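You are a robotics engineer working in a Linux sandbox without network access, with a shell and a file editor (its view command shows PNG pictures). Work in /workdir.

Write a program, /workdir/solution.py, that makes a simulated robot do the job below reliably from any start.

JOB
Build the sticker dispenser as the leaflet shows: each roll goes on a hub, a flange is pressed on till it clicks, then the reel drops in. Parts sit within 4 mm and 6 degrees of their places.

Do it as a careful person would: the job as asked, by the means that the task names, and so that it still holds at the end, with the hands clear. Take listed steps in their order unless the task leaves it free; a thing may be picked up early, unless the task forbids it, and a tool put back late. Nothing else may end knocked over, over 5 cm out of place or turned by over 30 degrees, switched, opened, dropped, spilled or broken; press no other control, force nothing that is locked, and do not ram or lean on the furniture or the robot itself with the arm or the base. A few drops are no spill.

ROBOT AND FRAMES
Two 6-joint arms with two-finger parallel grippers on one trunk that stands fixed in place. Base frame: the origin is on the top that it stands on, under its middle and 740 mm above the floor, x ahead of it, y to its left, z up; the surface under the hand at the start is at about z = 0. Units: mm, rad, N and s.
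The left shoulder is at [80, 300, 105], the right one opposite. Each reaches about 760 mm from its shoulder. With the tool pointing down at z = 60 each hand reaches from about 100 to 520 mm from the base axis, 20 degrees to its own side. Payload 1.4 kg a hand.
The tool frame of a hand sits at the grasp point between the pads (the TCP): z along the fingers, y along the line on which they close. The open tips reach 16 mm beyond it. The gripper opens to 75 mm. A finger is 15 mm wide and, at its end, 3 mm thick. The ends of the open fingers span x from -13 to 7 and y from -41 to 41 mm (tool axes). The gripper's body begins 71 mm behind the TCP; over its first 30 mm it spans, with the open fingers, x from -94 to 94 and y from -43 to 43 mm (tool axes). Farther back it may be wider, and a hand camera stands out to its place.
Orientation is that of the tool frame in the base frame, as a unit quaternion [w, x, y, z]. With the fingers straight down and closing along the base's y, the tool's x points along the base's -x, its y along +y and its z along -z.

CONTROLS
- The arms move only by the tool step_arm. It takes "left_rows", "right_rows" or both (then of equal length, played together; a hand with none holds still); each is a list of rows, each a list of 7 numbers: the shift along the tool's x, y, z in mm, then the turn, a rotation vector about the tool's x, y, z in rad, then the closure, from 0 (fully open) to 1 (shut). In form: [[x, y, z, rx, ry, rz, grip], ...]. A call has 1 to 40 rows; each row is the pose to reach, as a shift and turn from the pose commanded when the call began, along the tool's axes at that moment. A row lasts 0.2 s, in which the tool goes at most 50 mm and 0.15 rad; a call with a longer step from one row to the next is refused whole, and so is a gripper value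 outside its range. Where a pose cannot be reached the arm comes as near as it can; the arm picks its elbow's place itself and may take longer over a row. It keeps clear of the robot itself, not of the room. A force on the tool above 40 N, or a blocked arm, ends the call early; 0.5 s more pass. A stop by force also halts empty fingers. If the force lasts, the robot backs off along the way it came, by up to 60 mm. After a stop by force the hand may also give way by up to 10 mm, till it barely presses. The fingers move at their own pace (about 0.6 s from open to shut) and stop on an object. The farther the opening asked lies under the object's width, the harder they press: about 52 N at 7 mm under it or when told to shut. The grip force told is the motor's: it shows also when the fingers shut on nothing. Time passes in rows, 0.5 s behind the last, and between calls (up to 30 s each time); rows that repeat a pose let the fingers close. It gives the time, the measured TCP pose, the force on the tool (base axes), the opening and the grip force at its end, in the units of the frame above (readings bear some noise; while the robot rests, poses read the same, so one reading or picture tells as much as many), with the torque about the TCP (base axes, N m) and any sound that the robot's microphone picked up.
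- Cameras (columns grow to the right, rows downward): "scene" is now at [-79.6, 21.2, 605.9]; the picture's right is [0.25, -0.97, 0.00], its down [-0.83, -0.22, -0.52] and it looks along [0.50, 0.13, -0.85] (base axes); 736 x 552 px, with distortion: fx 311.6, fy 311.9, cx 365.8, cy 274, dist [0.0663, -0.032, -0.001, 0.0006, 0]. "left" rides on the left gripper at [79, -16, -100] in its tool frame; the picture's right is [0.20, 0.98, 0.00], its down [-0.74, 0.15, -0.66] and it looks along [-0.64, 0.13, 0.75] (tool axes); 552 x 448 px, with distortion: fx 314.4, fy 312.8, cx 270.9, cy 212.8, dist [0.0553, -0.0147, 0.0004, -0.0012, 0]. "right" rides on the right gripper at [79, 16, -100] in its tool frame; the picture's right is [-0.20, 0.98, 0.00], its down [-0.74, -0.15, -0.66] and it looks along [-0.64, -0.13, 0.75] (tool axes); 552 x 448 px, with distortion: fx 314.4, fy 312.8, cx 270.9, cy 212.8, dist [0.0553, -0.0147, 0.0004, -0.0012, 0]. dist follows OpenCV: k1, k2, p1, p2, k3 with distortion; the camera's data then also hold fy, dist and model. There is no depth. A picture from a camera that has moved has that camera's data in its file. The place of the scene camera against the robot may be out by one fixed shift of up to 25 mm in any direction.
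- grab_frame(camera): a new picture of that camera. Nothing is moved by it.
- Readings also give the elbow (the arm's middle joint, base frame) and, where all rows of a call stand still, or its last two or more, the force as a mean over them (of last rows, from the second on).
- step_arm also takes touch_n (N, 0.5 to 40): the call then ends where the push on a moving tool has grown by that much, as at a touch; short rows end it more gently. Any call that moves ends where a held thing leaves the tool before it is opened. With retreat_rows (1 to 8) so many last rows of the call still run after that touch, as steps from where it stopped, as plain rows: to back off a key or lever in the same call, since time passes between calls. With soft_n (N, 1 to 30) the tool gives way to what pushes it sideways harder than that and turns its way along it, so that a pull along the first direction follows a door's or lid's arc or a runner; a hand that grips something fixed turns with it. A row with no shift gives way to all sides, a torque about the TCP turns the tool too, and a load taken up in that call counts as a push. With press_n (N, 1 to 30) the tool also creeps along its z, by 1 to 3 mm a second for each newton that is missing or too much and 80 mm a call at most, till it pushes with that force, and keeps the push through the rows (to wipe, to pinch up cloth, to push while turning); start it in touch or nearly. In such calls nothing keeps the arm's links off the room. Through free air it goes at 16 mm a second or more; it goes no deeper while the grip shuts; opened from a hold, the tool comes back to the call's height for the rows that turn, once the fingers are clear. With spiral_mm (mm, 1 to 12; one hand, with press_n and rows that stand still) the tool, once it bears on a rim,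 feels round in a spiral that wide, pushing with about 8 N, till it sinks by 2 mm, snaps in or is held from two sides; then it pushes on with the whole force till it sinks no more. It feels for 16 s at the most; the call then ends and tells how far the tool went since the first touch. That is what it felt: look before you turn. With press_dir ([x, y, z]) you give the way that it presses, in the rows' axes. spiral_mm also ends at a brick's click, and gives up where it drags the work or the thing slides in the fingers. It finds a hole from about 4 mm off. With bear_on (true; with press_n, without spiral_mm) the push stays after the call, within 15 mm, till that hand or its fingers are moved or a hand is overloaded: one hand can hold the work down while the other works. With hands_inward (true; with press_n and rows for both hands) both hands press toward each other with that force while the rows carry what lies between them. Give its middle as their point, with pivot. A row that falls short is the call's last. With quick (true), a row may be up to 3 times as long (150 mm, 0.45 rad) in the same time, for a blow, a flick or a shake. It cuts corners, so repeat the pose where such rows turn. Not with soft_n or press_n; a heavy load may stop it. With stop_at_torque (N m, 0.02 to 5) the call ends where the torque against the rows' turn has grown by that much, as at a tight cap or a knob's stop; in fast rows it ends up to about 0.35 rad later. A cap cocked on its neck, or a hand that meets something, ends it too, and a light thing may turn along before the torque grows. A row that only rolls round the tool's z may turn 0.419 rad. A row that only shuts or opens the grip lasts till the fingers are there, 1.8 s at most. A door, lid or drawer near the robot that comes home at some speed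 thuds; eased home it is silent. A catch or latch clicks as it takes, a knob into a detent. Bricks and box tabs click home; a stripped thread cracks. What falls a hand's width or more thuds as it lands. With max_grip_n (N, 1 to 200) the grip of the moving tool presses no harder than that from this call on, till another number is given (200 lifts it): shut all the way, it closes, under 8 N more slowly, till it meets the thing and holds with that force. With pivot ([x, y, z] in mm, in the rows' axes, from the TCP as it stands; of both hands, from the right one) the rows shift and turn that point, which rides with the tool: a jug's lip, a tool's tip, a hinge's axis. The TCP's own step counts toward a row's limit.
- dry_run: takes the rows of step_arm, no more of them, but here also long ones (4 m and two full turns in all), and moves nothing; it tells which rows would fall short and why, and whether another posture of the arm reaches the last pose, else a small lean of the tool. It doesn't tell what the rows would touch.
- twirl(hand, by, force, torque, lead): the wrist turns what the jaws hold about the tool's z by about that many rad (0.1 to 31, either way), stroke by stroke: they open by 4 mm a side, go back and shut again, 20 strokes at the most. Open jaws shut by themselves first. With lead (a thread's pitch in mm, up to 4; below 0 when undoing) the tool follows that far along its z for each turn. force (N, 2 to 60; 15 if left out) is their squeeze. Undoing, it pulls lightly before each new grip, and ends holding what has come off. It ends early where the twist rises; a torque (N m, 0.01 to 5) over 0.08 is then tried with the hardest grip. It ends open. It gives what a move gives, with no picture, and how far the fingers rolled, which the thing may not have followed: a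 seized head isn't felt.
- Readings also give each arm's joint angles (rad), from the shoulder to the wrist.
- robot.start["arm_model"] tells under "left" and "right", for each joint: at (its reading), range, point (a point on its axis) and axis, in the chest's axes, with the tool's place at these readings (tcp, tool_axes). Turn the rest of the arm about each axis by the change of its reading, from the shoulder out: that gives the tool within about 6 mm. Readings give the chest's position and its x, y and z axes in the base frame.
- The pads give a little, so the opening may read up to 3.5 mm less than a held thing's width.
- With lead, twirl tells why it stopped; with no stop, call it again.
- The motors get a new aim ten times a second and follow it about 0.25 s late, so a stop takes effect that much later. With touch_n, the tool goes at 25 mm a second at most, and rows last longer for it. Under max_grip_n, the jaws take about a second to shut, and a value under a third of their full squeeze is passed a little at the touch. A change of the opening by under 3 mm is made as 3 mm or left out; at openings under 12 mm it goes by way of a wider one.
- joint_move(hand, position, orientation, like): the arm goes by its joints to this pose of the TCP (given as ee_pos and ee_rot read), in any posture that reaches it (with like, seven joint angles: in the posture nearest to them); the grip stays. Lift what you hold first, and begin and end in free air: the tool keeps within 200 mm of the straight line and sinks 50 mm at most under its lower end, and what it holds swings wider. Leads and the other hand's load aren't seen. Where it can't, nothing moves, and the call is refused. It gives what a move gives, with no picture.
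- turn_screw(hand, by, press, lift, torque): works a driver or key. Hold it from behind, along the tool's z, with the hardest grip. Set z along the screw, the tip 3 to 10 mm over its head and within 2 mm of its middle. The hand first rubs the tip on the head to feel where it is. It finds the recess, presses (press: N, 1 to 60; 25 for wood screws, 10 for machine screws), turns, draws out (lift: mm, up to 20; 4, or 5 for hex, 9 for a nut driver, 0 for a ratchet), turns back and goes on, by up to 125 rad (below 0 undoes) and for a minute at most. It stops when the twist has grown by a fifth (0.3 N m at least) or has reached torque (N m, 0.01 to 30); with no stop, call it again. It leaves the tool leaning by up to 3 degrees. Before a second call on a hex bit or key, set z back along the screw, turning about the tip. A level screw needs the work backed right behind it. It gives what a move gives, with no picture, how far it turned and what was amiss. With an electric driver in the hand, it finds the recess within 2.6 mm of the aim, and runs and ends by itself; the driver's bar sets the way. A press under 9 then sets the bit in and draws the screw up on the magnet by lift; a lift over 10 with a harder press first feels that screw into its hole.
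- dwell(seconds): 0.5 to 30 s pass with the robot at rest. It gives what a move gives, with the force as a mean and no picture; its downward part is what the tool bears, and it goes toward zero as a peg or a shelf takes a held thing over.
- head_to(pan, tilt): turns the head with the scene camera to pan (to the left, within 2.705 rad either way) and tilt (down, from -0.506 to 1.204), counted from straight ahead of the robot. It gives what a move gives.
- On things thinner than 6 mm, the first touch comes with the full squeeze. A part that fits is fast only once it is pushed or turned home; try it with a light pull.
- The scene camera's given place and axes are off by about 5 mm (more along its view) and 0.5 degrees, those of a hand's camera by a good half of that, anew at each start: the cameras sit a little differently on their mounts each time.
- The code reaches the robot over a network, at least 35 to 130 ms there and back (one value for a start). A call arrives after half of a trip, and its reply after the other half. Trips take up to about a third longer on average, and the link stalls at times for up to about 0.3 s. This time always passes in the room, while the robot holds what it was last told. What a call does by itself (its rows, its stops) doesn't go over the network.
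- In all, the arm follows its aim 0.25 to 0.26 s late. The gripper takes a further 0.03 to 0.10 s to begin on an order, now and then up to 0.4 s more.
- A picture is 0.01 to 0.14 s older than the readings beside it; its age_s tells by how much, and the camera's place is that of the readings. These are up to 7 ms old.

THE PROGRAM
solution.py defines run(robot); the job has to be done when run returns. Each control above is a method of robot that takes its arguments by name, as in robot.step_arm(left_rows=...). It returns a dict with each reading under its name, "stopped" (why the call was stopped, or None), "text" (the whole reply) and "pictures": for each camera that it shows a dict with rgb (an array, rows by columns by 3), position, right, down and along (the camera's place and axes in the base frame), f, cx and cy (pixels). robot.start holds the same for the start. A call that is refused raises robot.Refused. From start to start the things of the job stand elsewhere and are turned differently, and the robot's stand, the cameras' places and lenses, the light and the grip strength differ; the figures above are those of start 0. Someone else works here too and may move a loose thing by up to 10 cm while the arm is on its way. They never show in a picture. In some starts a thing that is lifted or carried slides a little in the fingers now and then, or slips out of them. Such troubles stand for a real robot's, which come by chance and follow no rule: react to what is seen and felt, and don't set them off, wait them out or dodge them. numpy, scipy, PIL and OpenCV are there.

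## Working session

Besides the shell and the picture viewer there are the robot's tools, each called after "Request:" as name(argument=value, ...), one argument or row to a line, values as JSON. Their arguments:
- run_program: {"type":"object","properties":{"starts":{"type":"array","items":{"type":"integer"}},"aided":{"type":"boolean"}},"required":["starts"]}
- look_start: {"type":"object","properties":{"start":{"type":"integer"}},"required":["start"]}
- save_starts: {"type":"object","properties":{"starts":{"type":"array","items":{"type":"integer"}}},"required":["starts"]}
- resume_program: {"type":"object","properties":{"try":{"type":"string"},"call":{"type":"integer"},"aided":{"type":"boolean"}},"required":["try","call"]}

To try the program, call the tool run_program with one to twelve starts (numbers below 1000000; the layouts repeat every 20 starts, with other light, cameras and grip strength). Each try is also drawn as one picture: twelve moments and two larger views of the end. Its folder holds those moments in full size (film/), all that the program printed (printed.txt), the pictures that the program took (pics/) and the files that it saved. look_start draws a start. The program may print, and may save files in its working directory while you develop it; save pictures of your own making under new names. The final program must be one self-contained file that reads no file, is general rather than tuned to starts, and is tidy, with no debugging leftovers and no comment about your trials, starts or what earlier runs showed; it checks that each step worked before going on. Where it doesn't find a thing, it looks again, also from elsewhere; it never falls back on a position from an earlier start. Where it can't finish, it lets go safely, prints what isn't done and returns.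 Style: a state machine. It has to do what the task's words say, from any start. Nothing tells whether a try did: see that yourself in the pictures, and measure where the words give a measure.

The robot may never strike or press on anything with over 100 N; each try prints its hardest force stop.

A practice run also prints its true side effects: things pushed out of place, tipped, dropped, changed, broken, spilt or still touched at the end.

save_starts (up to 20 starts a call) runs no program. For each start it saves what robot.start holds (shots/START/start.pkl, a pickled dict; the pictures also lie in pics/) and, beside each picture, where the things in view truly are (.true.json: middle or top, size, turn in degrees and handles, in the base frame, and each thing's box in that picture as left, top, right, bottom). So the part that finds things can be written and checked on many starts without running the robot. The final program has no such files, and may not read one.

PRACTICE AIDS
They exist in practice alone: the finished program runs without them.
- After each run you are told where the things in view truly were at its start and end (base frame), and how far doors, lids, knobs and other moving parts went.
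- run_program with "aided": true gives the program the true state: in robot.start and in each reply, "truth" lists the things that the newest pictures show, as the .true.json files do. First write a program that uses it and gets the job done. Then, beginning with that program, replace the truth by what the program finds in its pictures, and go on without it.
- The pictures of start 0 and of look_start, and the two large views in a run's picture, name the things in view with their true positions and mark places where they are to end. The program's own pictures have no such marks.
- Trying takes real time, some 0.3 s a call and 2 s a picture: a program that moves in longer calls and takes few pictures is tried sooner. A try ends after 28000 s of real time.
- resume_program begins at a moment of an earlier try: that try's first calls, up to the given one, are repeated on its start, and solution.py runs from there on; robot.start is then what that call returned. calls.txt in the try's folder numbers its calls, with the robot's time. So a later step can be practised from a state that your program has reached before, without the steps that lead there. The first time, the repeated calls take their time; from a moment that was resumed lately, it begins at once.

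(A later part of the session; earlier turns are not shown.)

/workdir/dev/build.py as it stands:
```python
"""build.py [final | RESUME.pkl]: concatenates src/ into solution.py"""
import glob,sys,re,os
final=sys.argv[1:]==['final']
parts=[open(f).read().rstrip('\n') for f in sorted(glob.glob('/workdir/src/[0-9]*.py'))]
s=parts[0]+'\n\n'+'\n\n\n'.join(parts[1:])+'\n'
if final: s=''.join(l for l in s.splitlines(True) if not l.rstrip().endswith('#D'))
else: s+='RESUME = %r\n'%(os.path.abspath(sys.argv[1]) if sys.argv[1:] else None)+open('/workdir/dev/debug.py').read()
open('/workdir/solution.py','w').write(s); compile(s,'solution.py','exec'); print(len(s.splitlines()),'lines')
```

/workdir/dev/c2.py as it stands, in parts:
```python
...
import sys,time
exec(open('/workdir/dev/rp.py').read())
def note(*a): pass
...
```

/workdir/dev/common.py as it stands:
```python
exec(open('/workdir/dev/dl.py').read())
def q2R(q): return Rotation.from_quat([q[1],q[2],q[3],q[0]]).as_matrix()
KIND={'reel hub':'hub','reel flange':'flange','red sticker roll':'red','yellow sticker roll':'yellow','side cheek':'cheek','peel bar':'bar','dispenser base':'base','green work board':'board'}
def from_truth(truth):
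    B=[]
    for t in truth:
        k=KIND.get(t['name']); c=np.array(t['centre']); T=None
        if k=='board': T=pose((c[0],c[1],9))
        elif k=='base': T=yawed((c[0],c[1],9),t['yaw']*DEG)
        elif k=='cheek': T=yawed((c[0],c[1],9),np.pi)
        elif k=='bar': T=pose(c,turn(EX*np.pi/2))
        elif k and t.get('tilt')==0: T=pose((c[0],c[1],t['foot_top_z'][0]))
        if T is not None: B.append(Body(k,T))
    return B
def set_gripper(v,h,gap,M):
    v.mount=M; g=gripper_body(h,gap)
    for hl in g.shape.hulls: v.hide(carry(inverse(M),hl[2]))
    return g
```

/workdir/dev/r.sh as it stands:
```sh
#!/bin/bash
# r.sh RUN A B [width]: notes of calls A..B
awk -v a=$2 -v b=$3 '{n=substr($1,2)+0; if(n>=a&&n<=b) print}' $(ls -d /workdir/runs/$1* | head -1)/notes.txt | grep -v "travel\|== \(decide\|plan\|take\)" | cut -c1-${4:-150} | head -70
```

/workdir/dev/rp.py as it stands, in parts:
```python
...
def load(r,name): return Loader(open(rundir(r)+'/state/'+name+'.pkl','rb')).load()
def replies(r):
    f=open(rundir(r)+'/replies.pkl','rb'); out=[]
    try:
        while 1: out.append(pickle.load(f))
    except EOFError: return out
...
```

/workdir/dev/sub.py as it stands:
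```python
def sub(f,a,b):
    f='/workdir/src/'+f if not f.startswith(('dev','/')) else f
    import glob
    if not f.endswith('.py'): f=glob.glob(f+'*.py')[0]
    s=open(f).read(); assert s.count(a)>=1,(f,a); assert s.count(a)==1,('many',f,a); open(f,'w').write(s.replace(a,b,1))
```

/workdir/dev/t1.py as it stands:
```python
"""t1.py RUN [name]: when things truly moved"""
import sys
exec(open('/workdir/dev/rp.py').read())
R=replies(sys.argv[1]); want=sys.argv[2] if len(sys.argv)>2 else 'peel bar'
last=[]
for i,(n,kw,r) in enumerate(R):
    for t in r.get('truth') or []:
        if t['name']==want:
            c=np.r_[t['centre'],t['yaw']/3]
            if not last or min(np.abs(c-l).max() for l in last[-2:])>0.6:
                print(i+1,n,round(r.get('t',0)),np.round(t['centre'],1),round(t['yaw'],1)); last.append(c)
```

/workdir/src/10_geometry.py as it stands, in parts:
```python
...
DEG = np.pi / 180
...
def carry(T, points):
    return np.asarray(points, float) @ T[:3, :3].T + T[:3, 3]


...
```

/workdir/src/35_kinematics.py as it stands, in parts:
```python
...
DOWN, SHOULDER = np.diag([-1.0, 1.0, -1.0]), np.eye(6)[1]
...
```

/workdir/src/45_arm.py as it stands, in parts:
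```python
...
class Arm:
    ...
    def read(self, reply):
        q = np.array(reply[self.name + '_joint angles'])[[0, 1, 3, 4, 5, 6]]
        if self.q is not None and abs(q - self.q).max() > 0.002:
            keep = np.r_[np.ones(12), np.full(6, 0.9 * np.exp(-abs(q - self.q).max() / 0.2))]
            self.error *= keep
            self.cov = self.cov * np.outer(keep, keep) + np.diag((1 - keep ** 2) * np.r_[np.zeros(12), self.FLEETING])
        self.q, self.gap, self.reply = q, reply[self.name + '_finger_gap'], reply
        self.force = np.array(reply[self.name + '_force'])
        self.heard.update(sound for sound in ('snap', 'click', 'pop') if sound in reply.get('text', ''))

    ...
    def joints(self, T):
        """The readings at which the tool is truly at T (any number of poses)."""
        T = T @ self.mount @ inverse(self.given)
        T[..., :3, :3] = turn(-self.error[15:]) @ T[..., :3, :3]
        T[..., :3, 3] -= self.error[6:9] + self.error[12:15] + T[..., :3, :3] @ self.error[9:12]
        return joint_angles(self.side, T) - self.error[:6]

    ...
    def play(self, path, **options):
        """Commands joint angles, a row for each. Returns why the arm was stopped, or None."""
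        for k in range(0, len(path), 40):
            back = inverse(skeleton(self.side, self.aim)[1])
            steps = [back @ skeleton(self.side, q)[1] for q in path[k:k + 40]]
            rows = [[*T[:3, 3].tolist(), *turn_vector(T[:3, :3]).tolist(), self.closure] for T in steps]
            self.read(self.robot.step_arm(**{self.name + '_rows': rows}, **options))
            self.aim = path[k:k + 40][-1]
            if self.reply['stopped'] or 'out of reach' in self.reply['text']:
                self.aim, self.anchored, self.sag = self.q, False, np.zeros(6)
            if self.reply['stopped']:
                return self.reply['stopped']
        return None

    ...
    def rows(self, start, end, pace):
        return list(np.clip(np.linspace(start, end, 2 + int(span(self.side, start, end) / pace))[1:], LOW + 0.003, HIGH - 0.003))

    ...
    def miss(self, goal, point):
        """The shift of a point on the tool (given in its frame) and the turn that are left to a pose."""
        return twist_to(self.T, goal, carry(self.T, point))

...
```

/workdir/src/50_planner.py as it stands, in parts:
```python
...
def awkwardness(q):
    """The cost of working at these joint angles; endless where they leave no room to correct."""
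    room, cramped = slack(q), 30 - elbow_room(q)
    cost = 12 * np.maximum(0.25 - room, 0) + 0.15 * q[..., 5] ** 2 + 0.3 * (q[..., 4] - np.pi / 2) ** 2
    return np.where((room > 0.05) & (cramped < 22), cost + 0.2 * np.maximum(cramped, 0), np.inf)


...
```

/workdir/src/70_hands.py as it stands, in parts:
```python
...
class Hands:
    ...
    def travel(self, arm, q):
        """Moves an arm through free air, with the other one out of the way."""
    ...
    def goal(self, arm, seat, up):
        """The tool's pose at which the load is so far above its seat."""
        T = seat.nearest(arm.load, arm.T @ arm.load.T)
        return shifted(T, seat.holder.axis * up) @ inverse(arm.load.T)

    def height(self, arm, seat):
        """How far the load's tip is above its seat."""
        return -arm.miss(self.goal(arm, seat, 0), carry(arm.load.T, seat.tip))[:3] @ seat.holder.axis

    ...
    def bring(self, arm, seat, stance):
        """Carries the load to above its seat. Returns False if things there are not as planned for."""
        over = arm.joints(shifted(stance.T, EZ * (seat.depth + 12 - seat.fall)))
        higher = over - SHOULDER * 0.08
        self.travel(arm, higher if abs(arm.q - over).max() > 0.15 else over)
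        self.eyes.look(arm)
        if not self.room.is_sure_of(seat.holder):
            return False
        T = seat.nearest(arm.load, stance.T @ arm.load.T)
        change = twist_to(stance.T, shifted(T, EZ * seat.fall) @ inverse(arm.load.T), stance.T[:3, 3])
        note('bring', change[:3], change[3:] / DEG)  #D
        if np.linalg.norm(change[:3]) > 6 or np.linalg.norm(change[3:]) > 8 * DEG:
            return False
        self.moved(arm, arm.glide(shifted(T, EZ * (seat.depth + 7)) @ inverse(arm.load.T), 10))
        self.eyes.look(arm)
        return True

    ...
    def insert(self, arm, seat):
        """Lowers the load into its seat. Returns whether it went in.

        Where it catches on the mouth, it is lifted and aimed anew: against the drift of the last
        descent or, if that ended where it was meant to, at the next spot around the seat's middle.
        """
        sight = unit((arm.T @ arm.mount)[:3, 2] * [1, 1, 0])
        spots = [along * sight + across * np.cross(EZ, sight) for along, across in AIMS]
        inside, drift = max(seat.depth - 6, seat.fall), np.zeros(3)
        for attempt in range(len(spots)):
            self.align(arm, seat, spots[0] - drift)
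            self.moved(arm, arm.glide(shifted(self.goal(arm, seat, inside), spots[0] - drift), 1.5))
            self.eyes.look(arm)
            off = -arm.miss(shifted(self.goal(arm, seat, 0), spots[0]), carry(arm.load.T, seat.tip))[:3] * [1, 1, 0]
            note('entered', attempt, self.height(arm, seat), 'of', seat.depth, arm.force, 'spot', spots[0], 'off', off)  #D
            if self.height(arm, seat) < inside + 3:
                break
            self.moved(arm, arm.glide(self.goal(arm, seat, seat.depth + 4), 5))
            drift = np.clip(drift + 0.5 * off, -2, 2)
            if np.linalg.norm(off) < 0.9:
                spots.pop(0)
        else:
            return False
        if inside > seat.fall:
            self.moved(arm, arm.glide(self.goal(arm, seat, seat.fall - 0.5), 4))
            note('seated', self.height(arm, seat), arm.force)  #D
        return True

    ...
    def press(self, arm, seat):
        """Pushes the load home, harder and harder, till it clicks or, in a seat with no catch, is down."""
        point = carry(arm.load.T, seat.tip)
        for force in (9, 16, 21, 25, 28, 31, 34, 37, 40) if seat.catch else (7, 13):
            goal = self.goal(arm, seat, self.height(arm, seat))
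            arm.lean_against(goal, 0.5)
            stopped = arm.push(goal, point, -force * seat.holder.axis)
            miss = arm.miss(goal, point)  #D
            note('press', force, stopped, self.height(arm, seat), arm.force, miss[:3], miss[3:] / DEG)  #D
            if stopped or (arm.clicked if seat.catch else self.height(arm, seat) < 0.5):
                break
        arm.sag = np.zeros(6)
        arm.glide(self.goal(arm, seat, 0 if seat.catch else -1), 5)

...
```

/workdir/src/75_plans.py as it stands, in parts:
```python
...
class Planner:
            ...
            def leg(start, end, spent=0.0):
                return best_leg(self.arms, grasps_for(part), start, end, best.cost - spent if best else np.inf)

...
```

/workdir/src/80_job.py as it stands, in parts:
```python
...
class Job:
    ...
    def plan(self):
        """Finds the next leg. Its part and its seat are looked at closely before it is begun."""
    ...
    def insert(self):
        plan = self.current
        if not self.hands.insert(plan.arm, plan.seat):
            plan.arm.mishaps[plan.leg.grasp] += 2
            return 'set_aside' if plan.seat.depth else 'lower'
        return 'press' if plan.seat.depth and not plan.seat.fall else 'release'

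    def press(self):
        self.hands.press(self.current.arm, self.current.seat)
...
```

```bash
cd /workdir; cat > dev/q1.py <<'E'
"""q1.py RUN A B: readings and commands"""
import sys
exec(open('/workdir/dev/rp.py').read())
R=replies(sys.argv[1])
for i in range(int(sys.argv[2])-1,int(sys.argv[3])):
    n,kw,r=R[i]
    if n=='step_arm':
        h=[k for k in kw if k.endswith('rows')][0][:-5]; rows=np.array(kw[h+'_rows'])
        print(i+1,h[0],len(rows),'last',rows[-1,:3].round(1),(rows[-1,3:6]/DEG).round(1),'pos',np.array(r[h+'_ee_pos']),'F',np.array(r[h+'_force']),'q',(np.array(r[h+'_joint angles'])[[0,1,3,4,5,6]]).round(2).tolist(),r['stopped'] or '')
    else: print(i+1,n)
E
python3 dev/q1.py 032_start45 90 97; python3 dev/q1.py 032_start56 172 183
```

```text
90 r 24 last [  70.6  461.1 -193.1] [-40.9 -11.5 -41.9] pos [320.8 214.8 183.6] F [-2.9 -7.2 -5.1] q [1.11, 0.61, 1.01, 0.64, 1.62, 0.05] 
91 grab_frame
92 r 10 last [39.7 -4.3 37.2] [0.8 4.7 0.4] pos [326.4 221.  142.2] F [-2.8 -3.3 -0.9] q [1.11, 0.68, 1.04, 0.59, 1.62, 0.06] 
93 grab_frame
94 r 2 last [ 0.4  3.5 -1.1] [-0.3 -0.5  0.2] pos [327.3 224.2 142.6] F [2.2 3.6 2.5] q [1.11, 0.67, 1.06, 0.55, 1.62, 0.06] 
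95 dwell
96 r 7 last [-26.7  -0.1 -17.6] [-0.  -1.6 -0.1] pos [326.3 221.9 162.2] F [-2.3 -3.9 -3. ] q [1.11, 0.68, 0.95, 0.66, 1.62, 0.06] 
97 grab_frame
172 l 2 last [36.5  4.2 31.9] [ 1.9  3.8 -2.7] pos [ 391.7 -164.   147.2] F [ 4.2 -3.6  1.4] q [0.82, 0.77, 0.84, 0.83, 1.01, -0.48] 
173 grab_frame
174 l 9 last [41.3  5.5 31.2] [ 1.7  3.7 -3.8] pos [ 393.6 -163.4   98. ] F [-11.6  10.2  -4. ] q [0.82, 0.84, 0.89, 0.8, 1.0, -0.46] 
175 grab_frame
176 l 2 last [-0.9  0.9 -2.7] [-0.7 -2.4 -1.2] pos [ 395.3 -161.1   89.8] F [-5.5  2.8 -2.3] q [0.81, 0.8, 1.0, 0.69, 1.0, -0.43] 
177 dwell
178 l 7 last [-6.4 -3.5 -8.4] [ 0.1  1.8 -0.7] pos [ 393.2 -158.9  108.6] F [-10.8   9.3  -5.3] q [0.81, 0.82, 0.88, 0.82, 1.0, -0.43] 
179 grab_frame
180 l 1 last [-0.6  1.8  4.2] [-0.2  0.4  2.8] pos [ 395.1 -161.2  107.1] F [-1.7  2.  -2.2] q [0.82, 0.83, 0.86, 0.82, 1.01, -0.46] 
181 grab_frame
182 l 1 last [ 2.4 -3.1  2.4] [ 0.4 -0.1 -0.1] pos [ 393.9 -159.4   98.9] F [-8.9  8.4 -4.3] q [0.82, 0.83, 0.9, 0.8, 1.01, -0.46] 
183 grab_frame
```

```bash
cd /workdir; cat > /tmp/x.py <<'E'
exec(open('/workdir/dev/rp.py').read())
for r,c in (('032_start45',93),('032_start56',175)):
    job=load(r,'job_insert%04d'%c); R=replies(r); p=job.current; arm=p.arm; h=job.hands
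    tip=carry(arm.load.T,p.seat.tip); goal=h.goal(arm,p.seat,p.seat.depth+3)
    print(r,'miss before',arm.miss(goal,tip)[:3],'aim-q',(arm.aim-arm.q)/DEG,'sag',arm.sag/DEG, 'goal-q',(arm.joints(goal)-arm.q)/DEG)
    arm.read(R[c][2]); print('  after',arm.miss(goal,tip)[:3],'goal-q',(arm.joints(goal)-arm.q)/DEG, R[c][2]['text'][-200:].replace('\n',' | ')[:0])
E
python3 /tmp/x.py; dev/r.sh 032_start45 100 118 150 | grep -v "  look"; python3 dev/t1.py runs/032_start45 'yellow sticker roll' | head -14;  dev/r.sh 032_start56 183 200 150 | grep -v "  look"
```

```text
032_start45 miss before [-2.  -0.9 -7.2] aim-q [-0.1  0.6  0.4  0.  -0.1 -0. ] sag [ 0. -0.  0. -0.  0. -0.] goal-q [ 0.1  0.1  1.2 -0.6 -0.1  0.2]
  after [-2.1 -5.2 -7. ] goal-q [-0.   0.5 -0.4  1.8  0.1  0. ] 
032_start56 miss before [ 2.2 -1.4  3.8] aim-q [-0.2  0.  -0.4 -0.4 -0.3  0.1] sag [ 0.  0. -0.  0.  0.  0.] goal-q [-0.4 -2.4  5.  -5.7 -0.8  2.2]
  after [-0.4 -4.6 10.4] goal-q [ 0.2 -0.1 -1.7  0.6 -0.4 -0. ] 
[100 167s]   overview 37 MOVED flange[278. 366.  15.]
[104 180s] bring [-0.  0. -0.] [-0. -0. -0.]
[106 183s] == insert (203/307)
[108 185s] align [0.1 0.4 1.9] -> [1.1 0.9 4.5] [ 0.4 -0.6 -0. ]
[110 188s] entered 0 54.43 of 66.0 [1.5 1.8 0.6] spot [-0.2 -0.3  0. ] off [-0.8 -2.   0. ]
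[111 193s] seated 4.3 [-0.7  0.7  2.6]
[111 193s] == press (219/325)
[112 196s] press 7 None 1.06 [-1.8 -4.2  2.8] [ 0.9 -3.1  3.2] [-0.6 -0.2 -0.2]
[113 199s] press 13 None -0.78 [ 0.1 -0.6 12.2] [ 1.8 -1.7  1.8] [-0.4 -0.3 -0.2]
[114 203s] == release (251/357)
[117 207s] == verify (255/362)
[117 207s] left yellow True True [1.4 0.2] [362.3  38. ] true [-184.   -40.    44.5] err [ 0.1  0.5 -0.9]
[118 207s]   overview 44
[118 207s] PLAN the flange on the yellow roll | flange [277.  365.8  15.2] left lean -6 cost 7.3 to [349.6 213.3  77. ] hub
1 step_arm 9 [ 507. -239.   27.] 153.0
88 step_arm 150 [ 506. -240.   49.] 153.0
90 step_arm 156 [329. 207. 162.] -148.0
92 step_arm 159 [333. 213. 121.] -149.0
94 step_arm 160 [335. 217. 121.] -149.0
96 step_arm 166 [334. 214. 140.] -149.0
98 step_arm 167 [330. 209. 113.] -149.0
101 step_arm 175 [287. 155. 153.] 157.0
102 grab_frame 0 [286. 155. 153.] 157.0
103 step_arm 180 [334. 209. 169.] -149.0
105 step_arm 183 [335. 209. 113.] -149.0
107 step_arm 185 [333. 213. 117.] -149.0
109 step_arm 188 [333. 212. 107.] -149.0
111 step_arm 193 [335. 216.  55.] -149.0
[183 314s] == insert (346/472)
[187 317s] align [ 1.7 -1.1  3.6] -> [ 0.5 -2.   4.5] [-0.8 -0.  -0.1]
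[191 320s] align [-0.  -2.5  3.6] -> [ 0.7 -2.2  3.8] [-0.7 -0.  -0.2]
[195 323s] align [ 0.5 -1.2  2.6] -> [ 0.8 -1.   2.9] [-0.3 -0.  -0.1]
[198 325s] align [ 0.   0.7 -0.9] -> [-0.5  0.5 -1.1] [-0.4 -0.   0.1]
[200 327s] entered 0 13.62 of 24 [ 2.  -2.9 -0.5] spot [-0.1  0.4  0. ] off [-0.9  1.2  0. ]
```

```bash
cd /workdir; python3 - <<'E'
exec(open('/workdir/dev/sub.py').read())
sub('70',"""        higher = over - SHOULDER * 0.08
        self.travel(arm, higher if abs(arm.q - over).max() > 0.15 else over)
""","""        self.travel(arm, over - SHOULDER * 0.08)
""")
sub('70',"""            if self.height(arm, seat) < inside + 3:
                break
""","""            if self.height(arm, seat) < inside + 3 or not seat.depth:
                break
""")
sub('70',"""        \"\"\"Pushes the load home, harder and harder, till it clicks or, in a seat with no catch, is down.\"\"\"
        point = carry(arm.load.T, seat.tip)
        for force in (9, 16, 21, 25, 28, 31, 34, 37, 40) if seat.catch else (7, 13):
""","""        \"\"\"Pushes the load home, harder and harder, till it clicks or, in a seat with no catch, is down.\"\"\"
        point = carry(arm.load.T, seat.tip)
        for force in (9, 16, 21, 25, 28, 31, 34, 37, 40) if seat.catch else (7, 13) if seat.depth else (3,):
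""")
sub('80',"""        if not self.hands.insert(plan.arm, plan.seat):
            plan.arm.mishaps[plan.leg.grasp] += 2
            return 'set_aside' if plan.seat.depth else 'lower'
        return 'press' if plan.seat.depth and not plan.seat.fall else 'release'
""","""        if not self.hands.insert(plan.arm, plan.seat):
            plan.arm.mishaps[plan.leg.grasp] += 2
            return 'set_aside'
        in_the_air = self.hands.height(plan.arm, plan.seat) > 1.5
        return 'press' if (plan.seat.depth or in_the_air) and not plan.seat.fall else 'release'
""")
sub('50',"""    cost = 12 * np.maximum(0.25 - room, 0) + 0.15 * q[..., 5] ** 2 + 0.3 * (q[..., 4] - np.pi / 2) ** 2
""","""    cost = 12 * np.maximum(0.25 - room, 0) + 0.15 * q[..., 5] ** 2 + 0.3 * (q[..., 4] - np.pi / 2) ** 2
    cost += 2.5 * np.maximum(1.2 - q[..., 2], 0)
""")
E
python3 dev/build.py runs/032_start52/state/job_decide0310.pkl
```

```text
2609 lines
```

Request:
resume_program(
  try="032_start52",
  call=310,
  aided=true,
)

```text
start 52: the program ran to its end; ended at 692 s after 102 calls; force stops 0; side effects: none; picture: runs/033_start52/film.png
truly, at the start (base frame, mm): dispenser base middle [311.0, 101.0, 52.0], turned 87.0 degrees; side cheek middle [390.0, 280.0, 49.0], turned 180.0 degrees; reel hub middle [326.0, 290.0, 53.0], turned -80.0 degrees; yellow sticker roll middle [301.0, -217.0, 30.0], turned 54.0 degrees; side cheek middle [390.0, -120.0, 49.0], turned 180.0 degrees; reel hub middle [188.0, -109.0, 27.0], turned -21.0 degrees; red sticker roll middle [296.0, 430.0, 28.0], turned 67.0 degrees; peel bar middle [204.0, 80.0, 23.0], turned -90.0 degrees; reel flange middle [195.0, 363.0, 15.0], turned 173.0 degrees; reel flange middle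 [166.0, -241.0, 15.0], turned 74.0 degrees; yellow t-shirt middle [279.0, -478.0, 32.0], its own corners (two of the hem, then the upper outer ends) [[275.0, -399.0, 1.0], [283.0, -471.0, 1.0], [181.0, -527.0, 1.0], [356.0, -423.0, 1.0]], the middle of its top edge [257.0, -562.0, 5.0], 20% lying open; green work board middle [305.0, 80.0, 12.0], turned -90.0 degrees; sticker dispenser leaflet middle [566.0, 83.0, 133.0], turned -88.0 degrees; duster middle [232.0, 645.0, 20.0], its own corners [[291.0, 668.0, 1.0], [351.0, 613.0, 24.0], [156.0, 598.0, 1.0], [232.0, 745.0, 1.0]], 23% lying open
truly, at the end (base frame, mm): dispenser base middle [311.0, 101.0, 52.0], turned 87.0 degrees; side cheek middle [315.0, 188.0, 55.0], turned 88.0 degrees; reel hub middle [295.0, 149.0, 74.0], turned 178.0 degrees; yellow sticker roll middle [290.0, 54.0, 73.0], turned 177.0 degrees; side cheek middle [307.0, 14.0, 55.0], turned 87.0 degrees; reel hub middle [290.0, 54.0, 74.0], turned 177.0 degrees; red sticker roll middle [294.0, 148.0, 73.0], turned 178.0 degrees; peel bar middle [341.0, 101.0, 49.0], turned -93.0 degrees; reel flange middle [289.0, 26.0, 74.0], turned -3.0 degrees; reel flange middle [296.0, 177.0, 74.0], turned -2.0 degrees; duster middle [232.0, 645.0, 20.0], its own corners [[291.0, 668.0, 1.0], [351.0, 613.0, 24.0], [156.0, 598.0, 1.0], [232.0, 745.0, 1.0]], 23% lying open; yellow t-shirt middle [279.0, -478.0, 32.0], its own corners (two of the hem, then the upper outer ends) [[275.0, -399.0, 1.0], [283.0, -471.0, 1.0], [181.0, -527.0, 1.0], [356.0, -423.0, 1.0]], the middle of its top edge [257.0, -562.0, 5.0], 20% lying open
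The dispenser is built.
calls 412 t 692.4 real 208/753
```

```bash
cd /workdir; dev/r.sh 033 310 360 150 | grep -v "  look\|overview"
```

```text
[311 0s] PLAN the flange on the red roll | flange [ 152.3 -242.1   15. ] left lean -30 cost 12.48 to [270.3 265.3  77. ] hub
[313 521s] take miss 36.0 [3.2 0.3 0.1] [0.3 0.  1. ]
[315 522s] take miss 22 [-0.2  0.8 -1.8] [ 0.1 -0.1  0.2]
[317 526s] at grasp [ 0.2  0.1 -1.2]
[318 527s] gap 18.2 20 60.2
[320 529s] == bring (14/525)
[322 535s] bring [0.3 0.  0. ] [-0.1  0.1 -0. ]
[324 537s] == insert (23/536)
[328 540s] align [ 0.1 -0.2 -0.2] -> [-0.4 -0.  -0.9] [0.  0.1 0. ]
[330 543s] entered 0 15.96 of 22.0 [3.7 0.  2.4] spot [-0.4 -0.1  0. ] off [-0.7 -0.2  0. ]
[331 545s] seated 1.83 [ 0.5 -0.7  2.1]
[331 545s] == press (36/548)
[332 548s] press 9 None 0.71 [1.2 0.9 6.7] [ 0.3 -0.2  1.1] [-0.1  0.   0. ]
[333 550s] press 16 None -1.66 [ 0.1  0.5 13.7] [ 0.3 -0.7  2.4] [-0.1 -0.3  0. ]
[334 551s] press 21 None -2.6 [-3.1  3.4 18.9] [ 0.7 -0.1  0.9] [-0.1  0.1  0.3]
[335 553s] REPLY step_arm None heard: snap
[335 553s] press 25 None -5.64 [-0.6  2.3 22. ] [ 2.7 -0.4  3.1] [-0.2 -0.5  0.1]
[336 557s] == release (62/575)
[339 560s] == verify (65/579)
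[339 560s] left flange False False true [162.4  34.5  73.5] err [-0.7  0.7 -0.5]
[343 563s] PLAN the red reel | hub [270.5 265.2  55. ] left lean 50 cost 9.15 to [279.4 104.3  73.5] base
[345 571s] take miss 36.0 [ 0.4  0.9 -0.9] [ 0.5 -0.  -0. ]
[348 576s] at grasp [ 0.4 -0.6  1. ]
[349 578s] gap 52.9 54 23.7
[351 580s] == bring (84/603)
[354 594s] bring [ 0.1 -1.1  0.6] [ 0.3 -0.  -0.1]
[356 597s] == insert (114/637)
[360 600s] align [ 0.7 -1.4  1.3] -> [ 1.9 -0.9  1.5] [ 0.1 -0.  -0.3]
```

```bash
cd /workdir; python3 dev/build.py; cat > dev/ok.py <<'E'
"""ok.py RUNPREFIX: judges the true end state from the last truth, and lists troubles"""
import sys
exec(open('/workdir/dev/rp.py').read())
for r in sorted(glob.glob('/workdir/runs/%s*'%sys.argv[1])):
    t=open(r+'/notes.txt').read().splitlines()
    print(r[14:],'entered>0:',sum(' entered ' in l and ' entered 0' not in l for l in t),'plans',sum('PLAN' in l for l in t),'grips',sum('] gap' in l for l in t),
      'LOST',sum('LOST' in l for l in t),'search',sum('== search' in l for l in t),'snap',[l.split()[3] for l in t if 'press' in l and ']' in l and l.split()[2]=='press' and any(k.startswith(l.split()[0]) and 'snap' in k for k in t)],[l.split()[0][1:]+' '+l.split('TROUBLE')[1][:40] for l in t if 'TROUBLE' in l], [l[:12]+l.split('heard')[1][:20] for l in t if 'heard' in l and 'snap' not in l])
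E
python3 dev/ok.py 032
```

```text
2609 lines
032_start39 entered>0: 1 plans 12 grips 10 LOST 0 search 1 snap ['25', '25'] [] []
032_start41 entered>0: 5 plans 13 grips 11 LOST 0 search 1 snap ['25', '25'] ['154  there is no free way for the right arm'] []
032_start42 entered>0: 0 plans 14 grips 13 LOST 0 search 0 snap ['25', '21'] [] []
032_start43 entered>0: 7 plans 10 grips 9 LOST 0 search 0 snap ['28', '25'] [] []
032_start44 entered>0: 0 plans 10 grips 9 LOST 0 search 1 snap ['28', '28'] [] []
032_start45 entered>0: 1 plans 13 grips 10 LOST 0 search 0 snap ['25', '28'] ['94  the right hand does not get to its plac'] []
032_start50 entered>0: 0 plans 11 grips 11 LOST 0 search 0 snap ['31', '28'] [] []
032_start52 entered>0: 1 plans 15 grips 15 LOST 1 search 0 snap ['21', '21'] ['208  no way is found', '311  no way is found', '323  no way is found'] []
032_start53 entered>0: 1 plans 19 grips 15 LOST 0 search 0 snap ['21', '21'] ['142  the yellow has slipped in the fingers', '167  the yellow has slipped in the fingers'] []
032_start54 entered>0: 12 plans 12 grips 12 LOST 0 search 0 snap ['25', '28'] ['216  a move is out of reach'] []
032_start56 entered>0: 7 plans 12 grips 12 LOST 0 search 1 snap ['21', '21'] ['176  the left hand does not get to its place'] []
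032_start58 entered>0: 0 plans 12 grips 11 LOST 1 search 0 snap ['25', '21'] [] []
```

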